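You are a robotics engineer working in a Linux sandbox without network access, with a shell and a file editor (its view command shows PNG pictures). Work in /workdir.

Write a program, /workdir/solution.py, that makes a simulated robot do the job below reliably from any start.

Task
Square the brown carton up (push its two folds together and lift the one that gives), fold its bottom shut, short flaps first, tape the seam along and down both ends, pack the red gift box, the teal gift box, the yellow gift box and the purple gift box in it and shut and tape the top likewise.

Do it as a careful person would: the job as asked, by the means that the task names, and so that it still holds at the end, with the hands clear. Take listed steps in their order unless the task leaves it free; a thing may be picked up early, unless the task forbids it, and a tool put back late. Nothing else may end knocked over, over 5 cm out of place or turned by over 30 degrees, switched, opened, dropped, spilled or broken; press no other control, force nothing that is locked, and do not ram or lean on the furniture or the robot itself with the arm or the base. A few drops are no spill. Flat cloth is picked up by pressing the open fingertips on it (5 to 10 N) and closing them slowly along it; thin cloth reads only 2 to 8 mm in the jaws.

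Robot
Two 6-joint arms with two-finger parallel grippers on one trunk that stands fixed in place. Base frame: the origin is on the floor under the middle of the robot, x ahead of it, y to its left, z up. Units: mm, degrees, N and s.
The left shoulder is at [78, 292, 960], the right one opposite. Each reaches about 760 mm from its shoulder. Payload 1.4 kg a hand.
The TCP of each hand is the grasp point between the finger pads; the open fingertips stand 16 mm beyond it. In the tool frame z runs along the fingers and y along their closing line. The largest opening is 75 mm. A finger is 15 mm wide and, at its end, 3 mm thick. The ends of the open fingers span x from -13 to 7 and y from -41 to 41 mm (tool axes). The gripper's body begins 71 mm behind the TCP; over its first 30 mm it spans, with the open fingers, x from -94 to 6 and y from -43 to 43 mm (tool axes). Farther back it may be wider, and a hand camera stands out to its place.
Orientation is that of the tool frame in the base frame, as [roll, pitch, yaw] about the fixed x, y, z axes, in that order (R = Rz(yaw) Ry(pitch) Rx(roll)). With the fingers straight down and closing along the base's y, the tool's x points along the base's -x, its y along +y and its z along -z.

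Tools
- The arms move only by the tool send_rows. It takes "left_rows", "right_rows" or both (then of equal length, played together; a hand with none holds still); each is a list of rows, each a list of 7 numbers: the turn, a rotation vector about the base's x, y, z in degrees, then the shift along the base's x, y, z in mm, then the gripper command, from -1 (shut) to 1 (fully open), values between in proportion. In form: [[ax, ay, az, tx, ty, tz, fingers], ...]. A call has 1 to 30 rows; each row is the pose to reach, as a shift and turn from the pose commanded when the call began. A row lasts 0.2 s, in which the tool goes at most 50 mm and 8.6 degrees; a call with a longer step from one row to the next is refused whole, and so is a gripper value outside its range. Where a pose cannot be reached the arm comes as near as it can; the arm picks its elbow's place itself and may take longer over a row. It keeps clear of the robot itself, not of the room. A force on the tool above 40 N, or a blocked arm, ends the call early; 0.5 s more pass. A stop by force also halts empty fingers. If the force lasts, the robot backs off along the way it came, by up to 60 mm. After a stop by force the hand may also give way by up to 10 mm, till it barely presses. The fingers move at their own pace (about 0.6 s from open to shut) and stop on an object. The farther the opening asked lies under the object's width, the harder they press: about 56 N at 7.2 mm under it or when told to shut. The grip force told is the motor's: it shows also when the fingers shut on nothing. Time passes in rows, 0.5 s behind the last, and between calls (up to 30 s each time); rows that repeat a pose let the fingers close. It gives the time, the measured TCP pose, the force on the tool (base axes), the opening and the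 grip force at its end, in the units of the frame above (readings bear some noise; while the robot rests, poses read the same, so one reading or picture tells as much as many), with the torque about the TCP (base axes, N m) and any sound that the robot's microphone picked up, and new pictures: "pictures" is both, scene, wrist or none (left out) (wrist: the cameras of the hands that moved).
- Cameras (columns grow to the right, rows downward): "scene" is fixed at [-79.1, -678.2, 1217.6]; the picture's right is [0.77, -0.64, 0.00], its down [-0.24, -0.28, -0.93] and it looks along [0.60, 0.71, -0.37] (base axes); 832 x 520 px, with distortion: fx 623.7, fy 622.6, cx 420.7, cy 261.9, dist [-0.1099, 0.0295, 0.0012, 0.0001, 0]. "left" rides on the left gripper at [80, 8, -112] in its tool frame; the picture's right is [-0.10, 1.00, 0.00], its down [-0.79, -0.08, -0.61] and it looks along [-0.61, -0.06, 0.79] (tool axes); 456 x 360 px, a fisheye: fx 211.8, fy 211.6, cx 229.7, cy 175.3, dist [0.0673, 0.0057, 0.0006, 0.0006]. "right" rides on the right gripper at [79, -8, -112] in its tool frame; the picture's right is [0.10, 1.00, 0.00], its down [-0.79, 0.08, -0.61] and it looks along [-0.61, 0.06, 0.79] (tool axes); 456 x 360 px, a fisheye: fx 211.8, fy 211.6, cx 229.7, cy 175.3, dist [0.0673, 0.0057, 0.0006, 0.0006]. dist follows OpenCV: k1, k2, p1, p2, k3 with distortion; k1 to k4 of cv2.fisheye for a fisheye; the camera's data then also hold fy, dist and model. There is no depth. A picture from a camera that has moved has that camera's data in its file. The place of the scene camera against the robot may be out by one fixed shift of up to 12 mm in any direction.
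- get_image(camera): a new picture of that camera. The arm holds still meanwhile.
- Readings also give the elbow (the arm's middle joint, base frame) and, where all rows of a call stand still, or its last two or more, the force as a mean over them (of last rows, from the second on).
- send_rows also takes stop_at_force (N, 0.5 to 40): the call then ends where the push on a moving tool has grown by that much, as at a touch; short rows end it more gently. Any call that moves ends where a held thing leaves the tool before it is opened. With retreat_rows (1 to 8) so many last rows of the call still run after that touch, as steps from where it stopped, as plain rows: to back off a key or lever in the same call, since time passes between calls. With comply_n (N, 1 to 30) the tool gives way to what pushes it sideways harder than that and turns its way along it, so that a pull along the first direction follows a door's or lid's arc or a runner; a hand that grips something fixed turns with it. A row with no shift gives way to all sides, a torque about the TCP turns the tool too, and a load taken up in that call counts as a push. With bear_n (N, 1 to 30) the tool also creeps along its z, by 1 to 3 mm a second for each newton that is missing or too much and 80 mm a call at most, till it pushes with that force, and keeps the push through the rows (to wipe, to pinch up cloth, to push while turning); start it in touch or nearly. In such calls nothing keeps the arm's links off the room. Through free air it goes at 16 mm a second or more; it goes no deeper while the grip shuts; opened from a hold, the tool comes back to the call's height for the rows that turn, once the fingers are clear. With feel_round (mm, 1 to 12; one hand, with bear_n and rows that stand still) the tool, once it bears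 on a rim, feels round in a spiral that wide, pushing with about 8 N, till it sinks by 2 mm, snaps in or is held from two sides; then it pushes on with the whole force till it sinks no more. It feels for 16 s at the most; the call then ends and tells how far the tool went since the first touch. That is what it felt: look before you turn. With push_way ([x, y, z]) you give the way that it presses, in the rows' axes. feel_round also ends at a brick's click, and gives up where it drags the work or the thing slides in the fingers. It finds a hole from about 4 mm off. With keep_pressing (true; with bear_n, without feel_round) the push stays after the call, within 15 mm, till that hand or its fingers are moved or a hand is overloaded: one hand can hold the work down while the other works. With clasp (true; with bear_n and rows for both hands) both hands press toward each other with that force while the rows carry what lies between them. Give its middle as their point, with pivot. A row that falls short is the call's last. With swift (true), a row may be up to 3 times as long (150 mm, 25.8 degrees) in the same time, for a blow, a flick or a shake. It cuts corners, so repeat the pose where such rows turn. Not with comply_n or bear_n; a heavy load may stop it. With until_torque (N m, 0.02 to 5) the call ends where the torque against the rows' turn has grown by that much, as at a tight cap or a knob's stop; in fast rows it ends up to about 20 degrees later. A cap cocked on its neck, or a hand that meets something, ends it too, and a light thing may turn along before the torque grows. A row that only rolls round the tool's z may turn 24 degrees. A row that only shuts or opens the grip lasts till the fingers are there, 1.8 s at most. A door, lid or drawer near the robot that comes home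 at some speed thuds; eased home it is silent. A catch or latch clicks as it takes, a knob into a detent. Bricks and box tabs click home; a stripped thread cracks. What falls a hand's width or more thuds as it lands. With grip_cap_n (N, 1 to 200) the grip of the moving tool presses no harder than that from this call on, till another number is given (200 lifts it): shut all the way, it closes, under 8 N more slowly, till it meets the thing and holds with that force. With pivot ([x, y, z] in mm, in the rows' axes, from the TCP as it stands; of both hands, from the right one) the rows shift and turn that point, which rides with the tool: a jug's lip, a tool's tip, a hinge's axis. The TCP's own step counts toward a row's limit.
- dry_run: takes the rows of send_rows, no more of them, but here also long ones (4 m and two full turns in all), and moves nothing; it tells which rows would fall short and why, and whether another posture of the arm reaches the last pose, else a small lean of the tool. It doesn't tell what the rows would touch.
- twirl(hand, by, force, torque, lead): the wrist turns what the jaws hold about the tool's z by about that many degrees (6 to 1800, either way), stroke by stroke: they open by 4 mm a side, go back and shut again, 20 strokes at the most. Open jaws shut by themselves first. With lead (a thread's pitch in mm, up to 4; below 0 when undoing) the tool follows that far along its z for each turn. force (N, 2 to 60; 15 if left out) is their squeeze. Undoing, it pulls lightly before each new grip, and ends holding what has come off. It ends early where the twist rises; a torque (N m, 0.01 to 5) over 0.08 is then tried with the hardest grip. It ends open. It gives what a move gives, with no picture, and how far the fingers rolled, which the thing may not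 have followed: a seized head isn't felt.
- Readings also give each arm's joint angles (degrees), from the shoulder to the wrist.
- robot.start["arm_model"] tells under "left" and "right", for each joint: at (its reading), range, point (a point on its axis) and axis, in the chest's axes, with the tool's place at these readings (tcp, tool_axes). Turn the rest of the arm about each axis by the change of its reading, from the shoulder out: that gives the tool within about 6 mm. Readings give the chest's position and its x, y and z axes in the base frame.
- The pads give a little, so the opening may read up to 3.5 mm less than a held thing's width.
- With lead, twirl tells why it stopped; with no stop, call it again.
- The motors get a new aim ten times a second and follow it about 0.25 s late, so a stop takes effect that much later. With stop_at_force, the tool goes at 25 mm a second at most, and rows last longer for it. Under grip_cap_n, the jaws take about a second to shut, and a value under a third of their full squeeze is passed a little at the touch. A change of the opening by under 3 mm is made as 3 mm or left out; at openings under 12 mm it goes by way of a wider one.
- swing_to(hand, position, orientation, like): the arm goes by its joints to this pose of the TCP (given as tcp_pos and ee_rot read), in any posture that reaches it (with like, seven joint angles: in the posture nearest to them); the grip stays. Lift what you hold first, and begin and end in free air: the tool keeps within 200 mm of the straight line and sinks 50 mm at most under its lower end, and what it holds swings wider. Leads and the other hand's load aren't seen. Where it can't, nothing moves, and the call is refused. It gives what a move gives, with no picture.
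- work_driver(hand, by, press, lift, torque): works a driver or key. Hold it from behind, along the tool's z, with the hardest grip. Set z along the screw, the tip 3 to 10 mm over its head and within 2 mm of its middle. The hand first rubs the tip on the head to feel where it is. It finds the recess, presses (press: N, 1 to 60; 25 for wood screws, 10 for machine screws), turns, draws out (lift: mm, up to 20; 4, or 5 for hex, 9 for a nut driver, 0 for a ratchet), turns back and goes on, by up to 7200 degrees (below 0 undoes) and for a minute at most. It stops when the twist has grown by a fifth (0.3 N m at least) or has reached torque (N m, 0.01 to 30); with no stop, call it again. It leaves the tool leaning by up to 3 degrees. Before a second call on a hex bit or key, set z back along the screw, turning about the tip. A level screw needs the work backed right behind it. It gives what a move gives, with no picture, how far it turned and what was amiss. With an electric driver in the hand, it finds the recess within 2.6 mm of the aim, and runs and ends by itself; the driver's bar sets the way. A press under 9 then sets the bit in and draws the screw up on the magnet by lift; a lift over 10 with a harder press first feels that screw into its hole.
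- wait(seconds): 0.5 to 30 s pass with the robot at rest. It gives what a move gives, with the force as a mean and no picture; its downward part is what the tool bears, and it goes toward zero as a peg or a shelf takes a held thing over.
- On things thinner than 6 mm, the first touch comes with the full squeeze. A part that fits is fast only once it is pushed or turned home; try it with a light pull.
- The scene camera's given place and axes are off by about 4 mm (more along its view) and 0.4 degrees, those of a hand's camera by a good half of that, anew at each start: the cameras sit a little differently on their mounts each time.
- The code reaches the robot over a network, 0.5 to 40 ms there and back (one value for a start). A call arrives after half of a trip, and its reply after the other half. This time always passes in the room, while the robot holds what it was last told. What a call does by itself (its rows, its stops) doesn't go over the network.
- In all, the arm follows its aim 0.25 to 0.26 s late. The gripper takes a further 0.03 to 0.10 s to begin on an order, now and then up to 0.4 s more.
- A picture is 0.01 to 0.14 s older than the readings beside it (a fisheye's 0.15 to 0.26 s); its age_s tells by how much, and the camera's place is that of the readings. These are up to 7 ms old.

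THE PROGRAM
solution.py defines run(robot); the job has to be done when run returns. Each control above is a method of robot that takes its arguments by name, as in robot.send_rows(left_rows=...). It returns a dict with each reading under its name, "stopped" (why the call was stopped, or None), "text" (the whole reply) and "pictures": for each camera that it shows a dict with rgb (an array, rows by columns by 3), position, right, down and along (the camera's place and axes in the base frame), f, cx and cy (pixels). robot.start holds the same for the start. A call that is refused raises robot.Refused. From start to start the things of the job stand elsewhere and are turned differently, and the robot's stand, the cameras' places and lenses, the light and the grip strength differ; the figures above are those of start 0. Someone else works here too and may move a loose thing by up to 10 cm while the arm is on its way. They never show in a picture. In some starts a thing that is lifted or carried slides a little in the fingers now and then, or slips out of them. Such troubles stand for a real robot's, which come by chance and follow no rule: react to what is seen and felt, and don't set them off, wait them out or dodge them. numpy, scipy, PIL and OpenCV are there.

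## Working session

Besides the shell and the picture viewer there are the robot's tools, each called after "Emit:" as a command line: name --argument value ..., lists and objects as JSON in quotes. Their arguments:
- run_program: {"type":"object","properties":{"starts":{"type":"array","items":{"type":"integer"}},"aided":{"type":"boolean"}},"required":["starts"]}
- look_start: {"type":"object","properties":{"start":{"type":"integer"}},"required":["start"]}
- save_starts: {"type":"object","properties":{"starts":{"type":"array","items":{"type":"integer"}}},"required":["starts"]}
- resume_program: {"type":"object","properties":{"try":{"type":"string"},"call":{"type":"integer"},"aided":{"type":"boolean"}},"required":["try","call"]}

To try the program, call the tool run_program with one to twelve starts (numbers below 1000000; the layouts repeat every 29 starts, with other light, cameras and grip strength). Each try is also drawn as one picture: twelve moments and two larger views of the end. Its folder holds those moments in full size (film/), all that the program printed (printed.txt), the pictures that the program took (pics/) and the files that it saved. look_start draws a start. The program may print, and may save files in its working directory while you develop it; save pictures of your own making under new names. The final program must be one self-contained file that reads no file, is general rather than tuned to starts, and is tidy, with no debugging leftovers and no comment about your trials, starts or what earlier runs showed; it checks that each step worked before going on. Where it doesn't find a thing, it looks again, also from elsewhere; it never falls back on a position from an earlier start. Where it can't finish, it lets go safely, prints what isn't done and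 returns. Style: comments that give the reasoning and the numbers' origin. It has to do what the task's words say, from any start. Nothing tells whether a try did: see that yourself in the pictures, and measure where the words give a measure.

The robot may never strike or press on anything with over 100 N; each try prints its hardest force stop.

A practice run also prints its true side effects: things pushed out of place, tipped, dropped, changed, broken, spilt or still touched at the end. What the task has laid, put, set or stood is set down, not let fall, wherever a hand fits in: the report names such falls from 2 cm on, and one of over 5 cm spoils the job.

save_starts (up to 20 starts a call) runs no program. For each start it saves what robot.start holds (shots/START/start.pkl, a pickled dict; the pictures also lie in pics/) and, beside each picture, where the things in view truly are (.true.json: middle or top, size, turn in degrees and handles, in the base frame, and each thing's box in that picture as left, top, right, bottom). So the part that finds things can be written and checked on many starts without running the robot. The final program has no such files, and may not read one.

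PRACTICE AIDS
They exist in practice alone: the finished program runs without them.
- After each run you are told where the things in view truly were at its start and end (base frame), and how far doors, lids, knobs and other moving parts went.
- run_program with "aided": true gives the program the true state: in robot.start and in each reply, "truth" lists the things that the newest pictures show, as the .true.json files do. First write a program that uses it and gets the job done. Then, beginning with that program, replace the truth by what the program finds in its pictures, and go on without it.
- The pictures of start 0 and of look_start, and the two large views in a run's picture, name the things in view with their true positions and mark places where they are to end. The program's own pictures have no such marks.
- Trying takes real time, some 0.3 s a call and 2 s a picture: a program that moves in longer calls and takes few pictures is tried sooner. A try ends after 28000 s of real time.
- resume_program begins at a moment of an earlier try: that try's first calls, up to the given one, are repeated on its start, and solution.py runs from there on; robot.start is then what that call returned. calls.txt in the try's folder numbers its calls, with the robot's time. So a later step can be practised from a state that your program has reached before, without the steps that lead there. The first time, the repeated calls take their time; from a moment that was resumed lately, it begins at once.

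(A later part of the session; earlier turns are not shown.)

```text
truly, at the start (base frame, mm): brown carton middle [435.0, -85.0, 742.0], turned -77.0 degrees; red gift box middle [450.0, 112.0, 786.0], turned -1.0 degrees; brown carton inside top [392.0, -95.0, 818.0], turned -77.0 degrees; teal gift box middle [550.0, 105.0, 786.0], turned -8.0 degrees; yellow gift box middle [456.0, 211.0, 786.0], turned -6.0 degrees; purple gift box middle [556.0, 205.0, 786.0], turned 1.0 degrees; brown carton left bottom flap middle [345.0, -70.0, 748.0], turned to 0.0 degrees (shut 90.0, open 0.0); brown carton front bottom flap middle [349.0, -105.0, 742.0], turned to 0.0 degrees (shut 90.0, open 0.0); brown carton left wall middle [427.0, -50.0, 748.0], turned to 2.0 degrees (shut 90.0, open 0.0); brown carton back bottom flap middle [384.0, -251.0, 751.0], turned to 0.0 degrees (shut 90.0, open 0.0); gift board middle [503.0, 158.0, 744.0], turned -4.0 degrees; brown carton back wall middle [470.0, -230.0, 751.0], turned to 178.0 degrees (shut 90.0, open 0.0); brown carton right bottom flap middle [396.0, -284.0, 744.0], turned to -0.0 degrees (shut 90.0, open 0.0); brown carton left top flap middle [510.0, -31.0, 748.0], turned to 0.0 degrees (shut 90.0, open 0.0); brown carton front top flap middle [522.0, -64.0, 742.0], turned to 0.0 degrees (shut 90.0, open 0.0); brown carton right wall middle [478.0, -265.0, 744.0], turned to 2.0 degrees (shut 90.0, open 0.0)
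truly, at the end (base frame, mm): brown carton middle [544.0, -114.0, 792.0], turned -56.0 degrees; brown carton left top flap middle [440.0, -96.0, 839.0], turned to 90.0 degrees (shut 90.0, open 0.0); brown carton back top flap middle [449.0, -180.0, 843.0], turned to 90.2 degrees (shut 90.0, open 0.0); brown carton left wall middle [419.0, -65.0, 792.0], turned to 89.0 degrees (shut 90.0, open 0.0); brown carton back wall middle [418.0, -201.0, 792.0], turned to 91.0 degrees (shut 90.0, open 0.0); brown carton front top flap middle [512.0, -135.0, 843.0], turned to 90.3 degrees (shut 90.0, open 0.0); brown carton right top flap middle [521.0, -219.0, 839.0], turned to 90.1 degrees (shut 90.0, open 0.0); brown carton back bottom flap middle [449.0, -180.0, 742.0], turned to 90.0 degrees (shut 90.0, open 0.0); gift board middle [503.0, 158.0, 744.0], turned -4.0 degrees; brown carton right wall middle [543.0, -251.0, 792.0], turned to 89.0 degrees (shut 90.0, open 0.0)
truly, parts that move: brown carton left bottom flap turns from 90 (shut) to 0 (open) degrees: 0 at the start, 0 to 154.5 on the way, 89.7 at the end; brown carton front bottom flap turns from 90 (shut) to 0 (open) degrees: 0 at the start, -0.4 to 90.5 on the way, 90 at the end; brown carton left wall turns from 90 (shut) to 0 (open) degrees: 2 at the start, 2 to 135 on the way, 89 at the end; brown carton back bottom flap turns from 90 (shut) to 0 (open) degrees: 0 at the start, -15.1 to 90.4 on the way, 90 at the end; brown carton back wall turns from 90 (shut) to 0 (open) degrees: 178 at the start, 45 to 178 on the way, 91 at the end; brown carton right bottom flap turns from 90 (shut) to 0 (open) degrees: -0 at the start, -3.1 to 150.8 on the way, 89.7 at the end; brown carton left top flap turns from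 90 (shut) to 0 (open) degrees: 0 at the start, -0.1 to 101.8 on the way, 90 at the end; brown carton front top flap turns from 90 (shut) to 0 (open) degrees: 0 at the start, -12.6 to 90.3 on the way, 90.3 at the end
Trouble: a thing has slipped out of the fingers
Trouble: a thing has slipped out of the fingers
Trouble: a thing has slipped out of the fingers
Trouble: not where it was: gun
Trouble: not where it was: gun

start 307: the program ran to its end; ended at 1477 s after 846 calls; force stops 0; side effects: none; picture: runs/103_start307/film.png
truly, at the start (base frame, mm): red gift box middle [464.0, 45.0, 786.0], turned -1.0 degrees; brown carton inside top [452.0, -141.0, 818.0], turned -91.0 degrees; teal gift box middle [564.0, 38.0, 786.0], turned -8.0 degrees; yellow gift box middle [472.0, 145.0, 786.0], turned -6.0 degrees; purple gift box middle [571.0, 137.0, 786.0], turned 1.0 degrees; brown carton left bottom flap middle [412.0, -105.0, 748.0], turned to 0.0 degrees (shut 90.0, open 0.0); brown carton front bottom flap middle [408.0, -140.0, 742.0], turned to 0.0 degrees (shut 90.0, open 0.0); brown carton back bottom flap middle [406.0, -290.0, 751.0], turned to 0.0 degrees (shut 90.0, open 0.0); brown carton left wall middle [497.0, -106.0, 748.0], turned to 2.0 degrees (shut 90.0, open 0.0); brown carton right bottom flap middle [409.0, -325.0, 744.0], turned to -0.0 degrees (shut 90.0, open 0.0); gift board middle [518.0, 91.0, 744.0], turned -4.0 degrees; brown carton back wall middle [494.0, -291.0, 751.0], turned to 178.0 degrees (shut 90.0, open 0.0); brown carton right wall middle [494.0, -327.0, 744.0], turned to 2.0 degrees (shut 90.0, open 0.0); brown carton left top flap middle [582.0, -107.0, 748.0], turned to 0.0 degrees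 (shut 90.0, open 0.0); brown carton front top flap middle [585.0, -143.0, 742.0], turned to 0.0 degrees (shut 90.0, open 0.0); brown carton back top flap middle [583.0, -293.0, 751.0], turned to 0.0 degrees (shut 90.0, open 0.0)
truly, at the end (base frame, mm): brown carton middle [528.0, -141.0, 792.0], turned -56.0 degrees; brown carton left top flap middle [423.0, -123.0, 839.0], turned to 90.0 degrees (shut 90.0, open 0.0); brown carton left wall middle [402.0, -92.0, 792.0], turned to 90.1 degrees (shut 90.0, open 0.0); brown carton back top flap middle [432.0, -206.0, 843.0], turned to 90.2 degrees (shut 90.0, open 0.0); brown carton back wall middle [400.0, -227.0, 792.0], turned to 89.9 degrees (shut 90.0, open 0.0); brown carton front top flap middle [496.0, -163.0, 843.0], turned to 90.3 degrees (shut 90.0, open 0.0); brown carton back bottom flap middle [432.0, -206.0, 742.0], turned to 90.0 degrees (shut 90.0, open 0.0); brown carton right top flap middle [506.0, -245.0, 839.0], turned to 90.8 degrees (shut 90.0, open 0.0); brown carton right wall middle [527.0, -277.0, 792.0], turned to 90.1 degrees (shut 90.0, open 0.0); gift board middle [518.0, 91.0, 744.0], turned -4.0 degrees
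truly, parts that move: brown carton left bottom flap turns from 90 (shut) to 0 (open) degrees: 0 at the start, 0 to 154 on the way, 89.7 at the end; brown carton front bottom flap turns from 90 (shut) to 0 (open) degrees: 0 at the start, -0.5 to 90.4 on the way, 90.2 at the end; brown carton back bottom flap turns from 90 (shut) to 0 (open) degrees: 0 at the start, -10.8 to 90.4 on the way, 90 at the end; brown carton left wall turns from 90 (shut) to 0 (open) degrees: 2 at the start, 2 to 135 on the way, 90.1 at the end; brown carton right bottom flap turns from 90 (shut) to 0 (open) degrees: -0 at the start, -2.3 to 145 on the way, 89.7 at the end; brown carton back wall turns from 90 (shut) to 0 (open) degrees: 178 at the start, 45 to 178 on the way, 89.9 at the end; brown carton right wall turns from 90 (shut) to 0 (open) degrees: 2 at the start, 2 to 135 on the way, 90.1 at the end; brown carton left top flap turns from 90 (shut) to 0 (open) degrees: 0 at the start, 0 to 102.9 on the way, 90 at the end
Trouble: a thing has slipped out of the fingers
Trouble: not dropped?
Trouble: not where it was: gun

start 308: the program ran to its end; ended at 1285 s after 736 calls; force stops 0; side effects: gift teal was dropped, not set down; gift yellow was dropped, not set down; teal gift box was let fall 6 cm into its place; yellow gift box was let fall 8 cm into its place; picture: runs/103_start308/film.png
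truly, at the start (base frame, mm): brown carton middle [512.0, -90.0, 742.0], turned -83.0 degrees; red gift box middle [557.0, 249.0, 786.0], turned -100.0 degrees; brown carton inside top [468.0, -95.0, 818.0], turned -83.0 degrees; teal gift box middle [534.0, 152.0, 786.0], turned -107.0 degrees; yellow gift box middle [654.0, 226.0, 786.0], turned -105.0 degrees; purple gift box middle [631.0, 128.0, 786.0], turned -98.0 degrees; brown carton left bottom flap middle [424.0, -65.0, 748.0], turned to 0.0 degrees (shut 90.0, open 0.0); brown carton front bottom flap middle [424.0, -100.0, 742.0], turned to 0.0 degrees (shut 90.0, open 0.0); brown carton left wall middle [508.0, -55.0, 748.0], turned to 2.0 degrees (shut 90.0, open 0.0); brown carton back bottom flap middle [441.0, -249.0, 751.0], turned to 0.0 degrees (shut 90.0, open 0.0); gift board middle [594.0, 189.0, 744.0], turned -103.0 degrees; brown carton right bottom flap middle [449.0, -283.0, 744.0], turned to -0.0 degrees (shut 90.0, open 0.0); brown carton back wall middle [529.0, -239.0, 751.0], turned to 178.0 degrees (shut 90.0, open 0.0); brown carton left top flap middle [593.0, -45.0, 748.0], turned to 0.0 degrees (shut 90.0, open 0.0); brown carton right wall middle [533.0, -274.0, 744.0], turned to 2.0 degrees (shut 90.0, open 0.0); brown carton back top flap middle [617.0, -229.0, 751.0], turned to 0.0 degrees (shut 90.0, open 0.0)
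truly, at the end (base frame, mm): brown carton middle [549.0, -109.0, 792.0], turned -55.0 degrees; brown carton left top flap middle [445.0, -94.0, 839.0], turned to 90.0 degrees (shut 90.0, open 0.0); brown carton back top flap middle [456.0, -179.0, 843.0], turned to 90.2 degrees (shut 90.0, open 0.0); brown carton left wall middle [423.0, -63.0, 792.0], turned to 88.4 degrees (shut 90.0, open 0.0); brown carton back wall middle [425.0, -200.0, 792.0], turned to 91.6 degrees (shut 90.0, open 0.0); brown carton front top flap middle [517.0, -131.0, 843.0], turned to 90.3 degrees (shut 90.0, open 0.0); brown carton right top flap middle [529.0, -216.0, 838.0], turned to 91.2 degrees (shut 90.0, open 0.0); brown carton back bottom flap middle [456.0, -179.0, 742.0], turned to 90.0 degrees (shut 90.0, open 0.0); brown carton right wall middle [551.0, -246.0, 792.0], turned to 88.4 degrees (shut 90.0, open 0.0); gift board middle [594.0, 189.0, 744.0], turned -103.0 degrees
truly, parts that move: brown carton left bottom flap turns from 90 (shut) to 0 (open) degrees: 0 at the start, 0 to 153.6 on the way, 89.7 at the end; brown carton front bottom flap turns from 90 (shut) to 0 (open) degrees: 0 at the start, -0.6 to 90.3 on the way, 90 at the end; brown carton left wall turns from 90 (shut) to 0 (open) degrees: 2 at the start, 2 to 134.7 on the way, 88.4 at the end; brown carton back bottom flap turns from 90 (shut) to 0 (open) degrees: 0 at the start, -10.9 to 90.3 on the way, 90 at the end; brown carton right bottom flap turns from 90 (shut) to 0 (open) degrees: -0 at the start, -1.5 to 148.8 on the way, 89.7 at the end; brown carton back wall turns from 90 (shut) to 0 (open) degrees: 178 at the start, 45.3 to 178 on the way, 91.6 at the end; brown carton left top flap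 turns from 90 (shut) to 0 (open) degrees: 0 at the start, 0 to 101.7 on the way, 90 at the end; brown carton right wall turns from 90 (shut) to 0 (open) degrees: 2 at the start, 2 to 134.7 on the way, 88.4 at the end
Trouble: a thing has slipped out of the fingers
Trouble: a thing has slipped out of the fingers
Trouble: a thing has slipped out of the fingers

start 309: the program ran to its end; ended at 1578 s after 897 calls; force stops 0; side effects: none; picture: runs/103_start309/film.png
truly, at the start (base frame, mm): brown carton middle [444.0, -88.0, 742.0], turned -79.0 degrees; red gift box middle [548.0, 157.0, 786.0], turned 105.0 degrees; brown carton inside top [400.0, -96.0, 818.0], turned -79.0 degrees; teal gift box middle [527.0, 255.0, 786.0], turned 98.0 degrees; yellow gift box middle [450.0, 136.0, 786.0], turned 100.0 degrees; purple gift box middle [429.0, 234.0, 786.0], turned 107.0 degrees; brown carton left bottom flap middle [354.0, -69.0, 748.0], turned to 0.0 degrees (shut 90.0, open 0.0); brown carton front bottom flap middle [357.0, -105.0, 742.0], turned to 0.0 degrees (shut 90.0, open 0.0); gift board middle [489.0, 196.0, 744.0], turned 102.0 degrees; brown carton left wall middle [438.0, -53.0, 748.0], turned to 2.0 degrees (shut 90.0, open 0.0); brown carton back bottom flap middle [386.0, -252.0, 751.0], turned to 0.0 degrees (shut 90.0, open 0.0); brown carton left top flap middle [521.0, -37.0, 748.0], turned to 0.0 degrees (shut 90.0, open 0.0); brown carton right bottom flap middle [396.0, -285.0, 744.0], turned to -0.0 degrees (shut 90.0, open 0.0); brown carton back wall middle [473.0, -235.0, 751.0], turned to 178.0 degrees (shut 90.0, open 0.0); brown carton front top flap middle [531.0, -71.0, 742.0], turned to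 0.0 degrees (shut 90.0, open 0.0); brown carton right wall middle [479.0, -269.0, 744.0], turned to 2.0 degrees (shut 90.0, open 0.0)
truly, at the end (base frame, mm): brown carton middle [541.0, -111.0, 792.0], turned -55.0 degrees; teal gift box middle [509.0, -127.0, 781.0], turned -146.0 degrees; purple gift box middle [444.0, -177.0, 782.0], turned -56.0 degrees; brown carton back top flap middle [436.0, -184.0, 871.0], turned to 42.2 degrees (shut 90.0, open 0.0); brown carton left top flap middle [436.0, -94.0, 842.0], turned to 86.0 degrees (shut 90.0, open 0.0); brown carton left wall middle [415.0, -63.0, 792.0], turned to 89.7 degrees (shut 90.0, open 0.0); brown carton back wall middle [415.0, -199.0, 792.0], turned to 90.3 degrees (shut 90.0, open 0.0); brown carton front top flap middle [522.0, -125.0, 873.0], turned to 38.6 degrees (shut 90.0, open 0.0); brown carton right top flap middle [520.0, -216.0, 838.0], turned to 92.0 degrees (shut 90.0, open 0.0); brown carton back bottom flap middle [447.0, -177.0, 742.0], turned to 90.0 degrees (shut 90.0, open 0.0); gift board middle [489.0, 196.0, 744.0], turned 102.0 degrees; brown carton right wall middle [542.0, -247.0, 792.0], turned to 89.7 degrees (shut 90.0, open 0.0)
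truly, parts that move: brown carton left bottom flap turns from 90 (shut) to 0 (open) degrees: 0 at the start, 0 to 153.2 on the way, 89.7 at the end; brown carton front bottom flap turns from 90 (shut) to 0 (open) degrees: 0 at the start, -0.8 to 90.4 on the way, 90.2 at the end; brown carton left wall turns from 90 (shut) to 0 (open) degrees: 2 at the start, 2 to 135 on the way, 89.7 at the end; brown carton back bottom flap turns from 90 (shut) to 0 (open) degrees: 0 at the start, -11.2 to 90.4 on the way, 90 at the end; brown carton left top flap turns from 90 (shut) to 0 (open) degrees: 0 at the start, 0 to 102.2 on the way, 86 at the end; brown carton right bottom flap turns from 90 (shut) to 0 (open) degrees: -0 at the start, -1.5 to 147.1 on the way, 89.7 at the end; brown carton back wall turns from 90 (shut) to 0 (open) degrees: 178 at the start, 45 to 178 on the way, 90.3 at the end; brown carton front top flap turns from 90 (shut) to 0 (open) degrees: 0 at the start, -12.3 to 69.5 on the way, 38.6 at the end
Trouble: a thing has slipped out of the fingers
Trouble: a thing has slipped out of the fingers
Trouble: a thing has slipped out of the fingers
Trouble: not to be seen: gun
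Trouble: not to be seen: gun
Trouble: not to be seen: gun
Trouble: not to be seen: gun

start 310: the program ran to its end; ended at 1463 s after 829 calls; force stops 0; side effects: none; picture: runs/103_start310/film.png
truly, at the start (base frame, mm): brown carton middle [402.0, -152.0, 742.0], turned -84.0 degrees; red gift box middle [485.0, 70.0, 786.0], turned 89.0 degrees; brown carton inside top [358.0, -157.0, 818.0], turned -84.0 degrees; teal gift box middle [492.0, 169.0, 786.0], turned 82.0 degrees; yellow gift box middle [385.0, 77.0, 786.0], turned 84.0 degrees; purple gift box middle [393.0, 177.0, 786.0], turned 91.0 degrees; brown carton left bottom flap middle [314.0, -126.0, 748.0], turned to 0.0 degrees (shut 90.0, open 0.0); brown carton front bottom flap middle [314.0, -161.0, 742.0], turned to 0.0 degrees (shut 90.0, open 0.0); brown carton left wall middle [399.0, -117.0, 748.0], turned to 2.0 degrees (shut 90.0, open 0.0); gift board middle [439.0, 123.0, 744.0], turned 86.0 degrees; brown carton left top flap middle [483.0, -108.0, 748.0], turned to 0.0 degrees (shut 90.0, open 0.0); brown carton front top flap middle [491.0, -142.0, 742.0], turned to 0.0 degrees (shut 90.0, open 0.0); brown carton back bottom flap middle [330.0, -310.0, 751.0], turned to 0.0 degrees (shut 90.0, open 0.0); brown carton back wall middle [419.0, -301.0, 751.0], turned to 178.0 degrees (shut 90.0, open 0.0); brown carton right bottom flap middle [338.0, -345.0, 744.0], turned to -0.0 degrees (shut 90.0, open 0.0); brown carton right wall middle [423.0, -336.0, 744.0], turned to 2.0 degrees (shut 90.0, open 0.0)
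truly, at the end (base frame, mm): brown carton left top flap middle [443.0, -104.0, 839.0], turned to 90.0 degrees (shut 90.0, open 0.0); brown carton back top flap middle [453.0, -189.0, 843.0], turned to 90.2 degrees (shut 90.0, open 0.0); brown carton left wall middle [420.0, -73.0, 792.0], turned to 88.8 degrees (shut 90.0, open 0.0); brown carton back wall middle [421.0, -210.0, 792.0], turned to 91.2 degrees (shut 90.0, open 0.0); brown carton front top flap middle [515.0, -142.0, 843.0], turned to 90.3 degrees (shut 90.0, open 0.0); brown carton back bottom flap middle [453.0, -189.0, 742.0], turned to 90.0 degrees (shut 90.0, open 0.0); brown carton right top flap middle [525.0, -227.0, 839.0], turned to 90.7 degrees (shut 90.0, open 0.0); gift board middle [439.0, 123.0, 744.0], turned 86.0 degrees; brown carton right wall middle [547.0, -258.0, 792.0], turned to 88.8 degrees (shut 90.0, open 0.0)
truly, parts that move: brown carton left bottom flap turns from 90 (shut) to 0 (open) degrees: 0 at the start, 0 to 152.8 on the way, 89.7 at the end; brown carton front bottom flap turns from 90 (shut) to 0 (open) degrees: 0 at the start, -1.6 to 90.3 on the way, 90.1 at the end; brown carton left wall turns from 90 (shut) to 0 (open) degrees: 2 at the start, 2 to 135 on the way, 88.8 at the end; brown carton left top flap turns from 90 (shut) to 0 (open) degrees: 0 at the start, 0 to 102 on the way, 90 at the end; brown carton front top flap turns from 90 (shut) to 0 (open) degrees: 0 at the start, -11.4 to 90.3 on the way, 90.3 at the end; brown carton back bottom flap turns from 90 (shut) to 0 (open) degrees: 0 at the start, -11.7 to 90.4 on the way, 90 at the end; brown carton back wall turns from 90 (shut) to 0 (open) degrees: 178 at the start, 45 to 178 on the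 way, 91.2 at the end; brown carton right bottom flap turns from 90 (shut) to 0 (open) degrees: -0 at the start, -1 to 146.1 on the way, 89.7 at the end
Trouble: a thing has slipped out of the fingers
Trouble: a thing has slipped out of the fingers
Trouble: a thing has slipped out of the fingers

start 311: the program ran to its end; ended at 1646 s after 916 calls; force stops 0; side effects: gift yellow was dropped, not set down; gift red was dropped, not set down; gift purple was dropped, not set down; red gift box was let fall 14 cm into its place; yellow gift box was let fall 19 cm into its place; purple gift box was let fall 9 cm into its place; picture: runs/103_start311/film.png
truly, at the start (base frame, mm): brown carton middle [460.0, -105.0, 742.0], turned -11.0 degrees; red gift box middle [493.0, 99.0, 786.0], turned 73.0 degrees; brown carton inside top [451.0, -148.0, 818.0], turned -11.0 degrees; teal gift box middle [527.0, 193.0, 786.0], turned 66.0 degrees; yellow gift box middle [399.0, 133.0, 786.0], turned 68.0 degrees; purple gift box middle [433.0, 227.0, 786.0], turned 75.0 degrees; brown carton left wall middle [425.0, -98.0, 748.0], turned to 2.0 degrees (shut 90.0, open 0.0); gift board middle [463.0, 163.0, 744.0], turned 70.0 degrees; brown carton left top flap middle [442.0, -14.0, 748.0], turned to 0.0 degrees (shut 90.0, open 0.0); brown carton left bottom flap middle [409.0, -181.0, 748.0], turned to 0.0 degrees (shut 90.0, open 0.0); brown carton front top flap middle [477.0, -17.0, 742.0], turned to 0.0 degrees (shut 90.0, open 0.0); brown carton front bottom flap middle [443.0, -192.0, 742.0], turned to 0.0 degrees (shut 90.0, open 0.0); brown carton back wall middle [607.0, -133.0, 751.0], turned to 178.0 degrees (shut 90.0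, open 0.0); brown carton back top flap middle [624.0, -46.0, 751.0], turned to 0.0 degrees (shut 90.0, open 0.0); brown carton back bottom flap middle [590.0, -221.0, 751.0], turned to 0.0 degrees (shut 90.0, open 0.0)
truly, at the end (base frame, mm): yellow gift box middle [451.0, 17.0, 778.0], turned -151.0 degrees; brown carton left top flap middle [443.0, -73.0, 839.0], turned to 90.0 degrees (shut 90.0, open 0.0); brown carton back top flap middle [452.0, -158.0, 843.0], turned to 90.2 degrees (shut 90.0, open 0.0); brown carton left wall middle [421.0, -41.0, 792.0], turned to 88.4 degrees (shut 90.0, open 0.0); brown carton back wall middle [420.0, -179.0, 792.0], turned to 91.6 degrees (shut 90.0, open 0.0); brown carton front top flap middle [514.0, -112.0, 843.0], turned to 90.3 degrees (shut 90.0, open 0.0); brown carton right top flap middle [523.0, -197.0, 839.0], turned to 90.2 degrees (shut 90.0, open 0.0); brown carton back bottom flap middle [452.0, -158.0, 742.0], turned to 90.0 degrees (shut 90.0, open 0.0); gift board middle [463.0, 163.0, 744.0], turned 70.0 degrees; brown carton right wall middle [544.0, -228.0, 792.0], turned to 88.4 degrees (shut 90.0, open 0.0)
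truly, parts that move: brown carton left wall turns from 90 (shut) to 0 (open) degrees: 2 at the start, 2 to 135 on the way, 88.4 at the end; brown carton left top flap turns from 90 (shut) to 0 (open) degrees: 0 at the start, 0 to 101.1 on the way, 90 at the end; brown carton left bottom flap turns from 90 (shut) to 0 (open) degrees: 0 at the start, 0 to 151.1 on the way, 89.7 at the end; brown carton front top flap turns from 90 (shut) to 0 (open) degrees: 0 at the start, -13.8 to 90.3 on the way, 90.3 at the end; brown carton front bottom flap turns from 90 (shut) to 0 (open) degrees: 0 at the start, -0.6 to 90.3 on the way, 90.1 at the end; brown carton back wall turns from 90 (shut) to 0 (open) degrees: 178 at the start, 45 to 178 on the way, 91.6 at the end; brown carton back top flap turns from 90 (shut) to 0 (open) degrees: 0 at the start, -0.1 to 90.3 on the way, 90.2 at the end; brown carton back bottom flap turns from 90 (shut) to 0 (open) degrees: 0 at the start, -20.9 to 90.4 on the way, 90 at the end
Trouble: a thing has slipped out of the fingers
Trouble: a thing has slipped out of the fingers
Trouble: something is in the right hand's way
Trouble: something is in the right hand's way
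Trouble: something is in the right hand's way
Trouble: a thing has slipped out of the fingers
Trouble: a thing has slipped out of the fingers
Trouble: something is in the right hand's way
```

```bash
cd /workdir; ls dev src 2>/dev/null | head -100; wc -l dev/src/* 2>/dev/null
```

```text
dev:
__pycache__
all.py
all.txt
base.py
build.py
cal_13.pkl
cal_20.pkl
calfit.py
calfit2.py
col.py
crop.py
e1.py
e2.py
e3.py
e_tmp.py
ed.py
em.py
em2.py
em3.py
em4.py
end.py
exp.py
exp_main.py
exp_plate.py
exp_self.py
exp_whole.py
f.sh
fake.py
final_v1.py
g.sh
gs.py
gs2.py
gs3.py
gs4.py
gunkin.py
harness.py
hs.py
hs0.txt
job.py
kin.py
l.sh
lay.py
layouts.pkl
layouts.py
lib.py
lk.py
m0.png
m1.png
m2.png
map.py
mem.py
mem2.py
mont.py
obs_065_start18.pkl
obs_065_start20.pkl
obs_066_start4.pkl
ov.py
overlay.py
pic.py
pk.py
plan.py
probe.pkl
prof.py
rig0.py
rig1.py
s.sh
snap
snap.py
some.py
some2.py
src_v1
src_v2
src_v3
src_v4
src_v5
src_v6
src_v7
src_v8
src_v9
st
states
sv.py
t.sh
t1.py
t10.py
t11.py
t12.py
t13.py
t14.py
t15.py
t16.py
t17.py
t18.py
t19.py
t2.py
t20.py
t21.py
t22.py
t23.py
```

```bash
cd /workdir; ls src; wc -l src/*; for s in 309 311 302; do echo == $s; grep -n -E "DROP|slide|TROUBLE|FOUND|KEPT|LOOK" runs/103_start$s/say.txt | cut -c1-220 | head -50; done
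```

```text
a_geometry.py
b_motion.py
c_things.py
d_vision.py
e_eyes.py
f_steps.py
   362 src/a_geometry.py
   300 src/b_motion.py
   140 src/c_things.py
   305 src/d_vision.py
   329 src/e_eyes.py
  1082 src/f_steps.py
  2518 total
== 309
80:LOOK 93 [487.  -70.5 -99.1   2.1   0.    0.    0.    0. ] lying
105:LOOK 92 [488.6 -62.4 -96.6   2.1   0.    0.    0.    0. ] lying
151:LOOK 82 [492.  -60.9 -95.5  12.3   0.    0.    0.    0. ] lying
159:=== KEPT open the flat carton at call 93
198:LOOK 94 [494.  -59.6 -95.3  69.7   3.1   2.4  -2.    0.2] lying
206:=== KEPT open the flat carton at call 119
237:LOOK 90 [ 438.9 -154.8  -50.6   67.7    0.6   -0.9   -0.     8.3] up
245:=== KEPT stand it on its end at call 141
275:LOOK 94 [ 449.3 -144.8  -50.1   90.7    0.8   -1.7   -0.1    1.8] up
283:=== KEPT square it up at call 164
325:LOOK 88 [ 448.6 -145.9  -50.6   90.5   89.    89.1    0.2    1.2] up
333:=== KEPT fold the bottom's short flaps at call 189
362:LOOK 89 [ 447.  -145.2  -50.7   89.9   90.    90.    -0.4   49. ] up
370:=== KEPT fold the bottom's far flap at call 209
400:LOOK 86 [ 450.  -144.4  -50.9   90.1   90.    90.    42.5   48.9] up
408:=== KEPT fold the bottom's near flap at call 230
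410:slide 0.0 [-1 0 0 1] [28.3 27.4 26.4 25.4 24.2 23.  21.6] Place(foot=array([ 527.9, -426.1,  748. ]), yaw=np.float64(12.923419164538963), tipped=np.float64(0.0))
430:LOOK 87 [ 449.8 -144.9  -50.9   90.2   90.    90.    42.3   48.9] up
438:=== KEPT tape the bottom at call 248
452:DROP gun right row 4 [go take_gun tape] (541,-442,834) tilt 17
457:TROUBLE a thing has slipped out of the fingers
467:LOOK 86 [ 449.7 -144.9  -50.9   90.2   90.    90.    42.5   48.9] up
505:FOUND gun [ 531.  -424.7   41.7  748.     0. ] 81 170
507:=== KEPT tape the bottom at call 305
581:DROP gun right row 0 [go put_gun tape] (536,-443,872) tilt 17
586:TROUBLE a thing has slipped out of the fingers
600:LOOK 86 [ 450.4 -144.   -51.2   90.2   90.    90.    88.3   90.9] up
638:FOUND gun [ 556.3 -421.9   48.4  748.     0. ] 79 178
641:=== KEPT tape the bottom at call 407
670:LOOK 86 [ 490.7 -140.7  -76.3   90.4    0.3    3.1    3.     0.3] lying
678:=== KEPT tip the carton over at call 427
708:LOOK 82 [ 479.8 -156.2  -54.9   90.4    0.5    0.3    1.3    2.6] up
716:=== KEPT stand it on its bottom at call 448
740:LOOK 78 [ 479.8 -155.8  -54.8   90.5    0.6   -0.     1.2    2.6] up
748:=== KEPT pack the red gift box at call 466
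779:LOOK 84 [ 479.8 -156.2  -54.8   90.5    0.4    0.2    1.1    2.9] up
786:=== KEPT pack the red gift box at call 492
813:LOOK 83 [ 479.8 -156.3  -54.9   90.5    0.7    0.3    1.1    2.5] up
820:=== KEPT pack the teal gift box at call 513
856:LOOK 82 [ 479.8 -156.3  -54.9   90.5    0.5    0.3    1.3    2.7] up
862:=== KEPT pack the teal gift box at call 544
886:LOOK 79 [ 479.7 -156.2  -54.8   90.5    0.8    0.1    0.9    2.8] up
892:=== KEPT pack the yellow gift box at call 562
925:LOOK 82 [ 479.8 -156.2  -54.9   90.5    0.5    0.1    0.7    2.6] up
930:=== KEPT pack the yellow gift box at call 590
954:LOOK 85 [ 479.7 -156.3  -54.9   90.5    0.6    0.2    1.1    2.6] up
959:=== KEPT pack the purple gift box at call 608
993:LOOK 83 [ 479.7 -156.3  -54.8   90.5    0.6    0.3    1.4    2.8] up
997:=== KEPT pack the purple gift box at call 637
1069:LOOK 82 [ 478.5 -153.2  -54.5   90.6   90.    90.     1.    39.9] up
== 311
82:LOOK 89 [ 471.9 -113.5  -75.1    2.1    0.     0.     0.     0. ] lying
128:LOOK 88 [ 474.4 -113.   -75.3    8.7   -0.6    5.3   -2.2    0.4] lying
136:=== KEPT open the flat carton at call 81
176:LOOK 85 [ 474.9 -112.2  -75.2   68.7    0.4    3.3   -0.5    0.1] lying
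184:=== KEPT open the flat carton at call 108
213:LOOK 78 [ 440.7 -152.3  -51.2   67.7    0.2   -0.1    1.     1.5] up
221:=== KEPT stand it on its end at call 128
251:LOOK 75 [ 450.6 -140.3  -49.8   91.     1.3    5.5    0.5    2.2] up
257:FOUND teal [527.2 192.4  66.9 748.    0. ] 49 23
262:=== KEPT square it up at call 151
305:LOOK 75 [ 449.1 -139.   -50.1   89.6   89.    89.    -0.3    2.1] up
311:FOUND teal [530.4 191.6  67.5 748.    0. ] 47 21
316:=== KEPT fold the bottom's short flaps at call 174
345:LOOK 78 [ 446.2 -140.8  -50.2   88.8   90.    90.    -0.2   44.7] up
353:=== KEPT fold the bottom's far flap at call 194
383:LOOK 76 [ 448.1 -140.8  -50.8   89.    90.    90.    44.8   45.6] up
391:=== KEPT fold the bottom's near flap at call 215
393:slide 0.0 [-1 16 0 1] [48.9 46.4 43.1 38.  29.9 21.2 12.2] Place(foot=array([ 556.4, -509.3,  748. ]), yaw=np.float64(-10.73169291433161), tipped=np.float64(0.0))
414:LOOK 74 [ 448.1 -140.9  -50.7   88.9   90.1   90.    45.1   45.7] up
420:FOUND teal [530.4 191.   66.3 748.    0. ] 47 21
425:=== KEPT tape the bottom at call 234
512:LOOK 76 [ 447.2 -141.4  -50.6   88.8   90.    90.    86.3   89.4] up
518:FOUND teal [530.5 191.5  65.5 748.    0. ] 49 24
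524:=== KEPT tape the bottom at call 299
553:LOOK 77 [ 487.  -147.   -78.8   92.1   -0.2    4.     0.5   -0.4] lying
561:=== KEPT tip the carton over at call 319
590:LOOK 71 [ 480.4 -154.7  -55.2   92.     0.5    0.2   -0.7    2. ] up
598:=== KEPT stand it on its bottom at call 339
615:DROP red left row 1 [travel travel set_down] (480,89,915) tilt 23
620:TROUBLE a thing has slipped out of the fingers
630:LOOK 70 [ 481.2 -154.1  -55.    91.7    0.5    0.8   -0.5    2.1] up
674:FOUND red [488.7  97.7  67.5 748.    0. ] 79 169
676:=== KEPT pack the red gift box at call 398
700:LOOK 73 [ 481.3 -154.1  -55.    91.6    0.5    1.1   -0.6    2.6] up
708:=== KEPT pack the red gift box at call 416
728:DROP red right row 6 [go pack attempt] (458,-90,939) tilt 17
733:TROUBLE a thing has slipped out of the fingers
743:LOOK 72 [ 481.6 -153.7  -54.7   91.5    0.6    0.4   -0.8    2.8] up
750:=== KEPT pack the red gift box at call 446
776:LOOK 68 [ 482.2 -153.2  -54.5   91.3    0.4    2.9   -0.8    3.5] up
783:=== KEPT pack the teal gift box at call 464
817:LOOK 69 [ 481.3 -154.   -54.9   91.6    0.4    0.8   -0.6    2.7] up
823:=== KEPT pack the teal gift box at call 491
849:LOOK 70 [ 481.5 -153.8  -54.8   91.6    0.3    0.6   -0.9    2.8] up
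855:=== KEPT pack the yellow gift box at call 509
875:TROUBLE something is in the right hand's way
891:LOOK 71 [ 481.  -154.1  -55.    91.6    0.5    0.7   -0.6    2.4] up
897:=== KEPT pack the yellow gift box at call 540
918:TROUBLE something is in the right hand's way
934:LOOK 71 [ 480.7 -154.4  -55.1   91.7    0.7    0.3   -0.5    2. ] up
== 302
81:LOOK 85 [ 458.2 -170.1  -93.1    2.1    0.     0.     0.     0. ] lying
106:LOOK 82 [ 454.7 -171.3  -92.1    2.1    0.     0.     0.     0. ] lying
132:LOOK 84 [ 460.5 -175.9  -92.     2.1    0.     0.     0.     0. ] lying
177:LOOK 80 [ 463.  -174.7  -91.9   12.2    0.     0.     0.     0. ] lying
185:=== KEPT open the flat carton at call 109
203:TROUBLE something is in the right hand's way
223:LOOK 84 [ 482.6 -163.   -89.7   11.9    0.     0.     0.     0. ] lying
231:=== KEPT open the flat carton at call 133
252:LOOK 79 [ 463.3 -170.3  -92.2    2.1    0.     0.     0.     0. ] lying
298:LOOK 75 [ 465.3 -167.8  -92.3   13.     0.     0.     0.     0. ] lying
306:=== KEPT open the flat carton at call 174
344:LOOK 83 [ 469.6 -165.4  -92.6   52.5   -1.7    2.6   -1.6    0.7] lying
352:=== KEPT open the flat carton at call 199
382:LOOK 92 [ 445.  -221.1  -52.4   50.7    3.4    1.    -1.     5. ] up
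390:=== KEPT stand it on its end at call 220
425:LOOK 92 [ 446.6 -214.2  -50.3   90.9    0.3   -0.4   -0.4    5.5] up
433:=== KEPT square it up at call 243
472:LOOK 91 [ 448.4 -218.9  -50.3   89.3   89.    89.    -1.2    0.4] up
480:=== KEPT fold the bottom's short flaps at call 266
509:LOOK 87 [ 445.9 -220.4  -50.1   88.8   90.    90.    -1.6   48.2] up
516:=== KEPT fold the bottom's far flap at call 286
545:LOOK 82 [ 445.9 -221.4  -50.4   89.3   90.    90.    42.1   47.4] up
552:=== KEPT fold the bottom's near flap at call 306
554:slide 0.0 [-1 8 0 1] [31.  29.4 27.6 25.6 22.2 18.7 15.1] Place(foot=array([ 528.5, -515.5,  748. ]), yaw=np.float64(8.138318501557327), tipped=np.float64(0.0))
573:LOOK 80 [ 445.2 -222.5  -50.5   89.4   90.    90.1   42.3   47.2] up
580:=== KEPT tape the bottom at call 323
666:LOOK 83 [ 447.6 -220.5  -50.4   89.    90.    90.    88.6   90.5] up
675:=== KEPT tape the bottom at call 387
704:LOOK 86 [ 491.4 -195.7  -76.1   90.7   -1.     3.2   -0.2    1.2] lying
712:=== KEPT tip the carton over at call 407
741:LOOK 84 [ 485.9 -226.2  -54.5   90.4    0.1    0.7    0.7    1.2] up
749:=== KEPT stand it on its bottom at call 427
774:DROP red right row 1 [go pack attempt] (466,-147,857) tilt 16
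779:TROUBLE a thing has slipped out of the fingers
789:LOOK 82 [ 497.7 -216.4  -55.9   90.4   -0.2    0.9    0.4    1.8] up
796:=== KEPT pack the red gift box at call 462
822:LOOK 84 [ 497.8 -216.   -56.2   90.6   -0.     0.8    0.7    1.2] up
829:=== KEPT pack the teal gift box at call 482
843:DROP teal right row 8 [travel travel approach] (489,-157,1046) tilt 21
848:TROUBLE a thing has slipped out of the fingers
858:LOOK 82 [ 495.5 -219.4  -55.4   90.4   -0.1    1.2    0.9    1.3] up
864:FOUND purple [482.6 104.    6.5 748.    0. ] 48 14
867:=== KEPT pack the teal gift box at call 506
891:LOOK 82 [ 495.8 -218.5  -55.5   90.4   -0.1    1.     1.3    0.6] up
897:=== KEPT pack the yellow gift box at call 524
917:DROP yellow right row 4 [go pack attempt] (433,-193,875) tilt 14
922:TROUBLE a thing has slipped out of the fingers
932:LOOK 82 [ 495.3 -218.5  -55.3   90.4   -0.1    1.     0.5    1.3] up
937:=== KEPT pack the yellow gift box at call 554
961:LOOK 80 [ 495.1 -218.6  -55.7   90.5   -0.1    0.9    0.8    1.3] up
```

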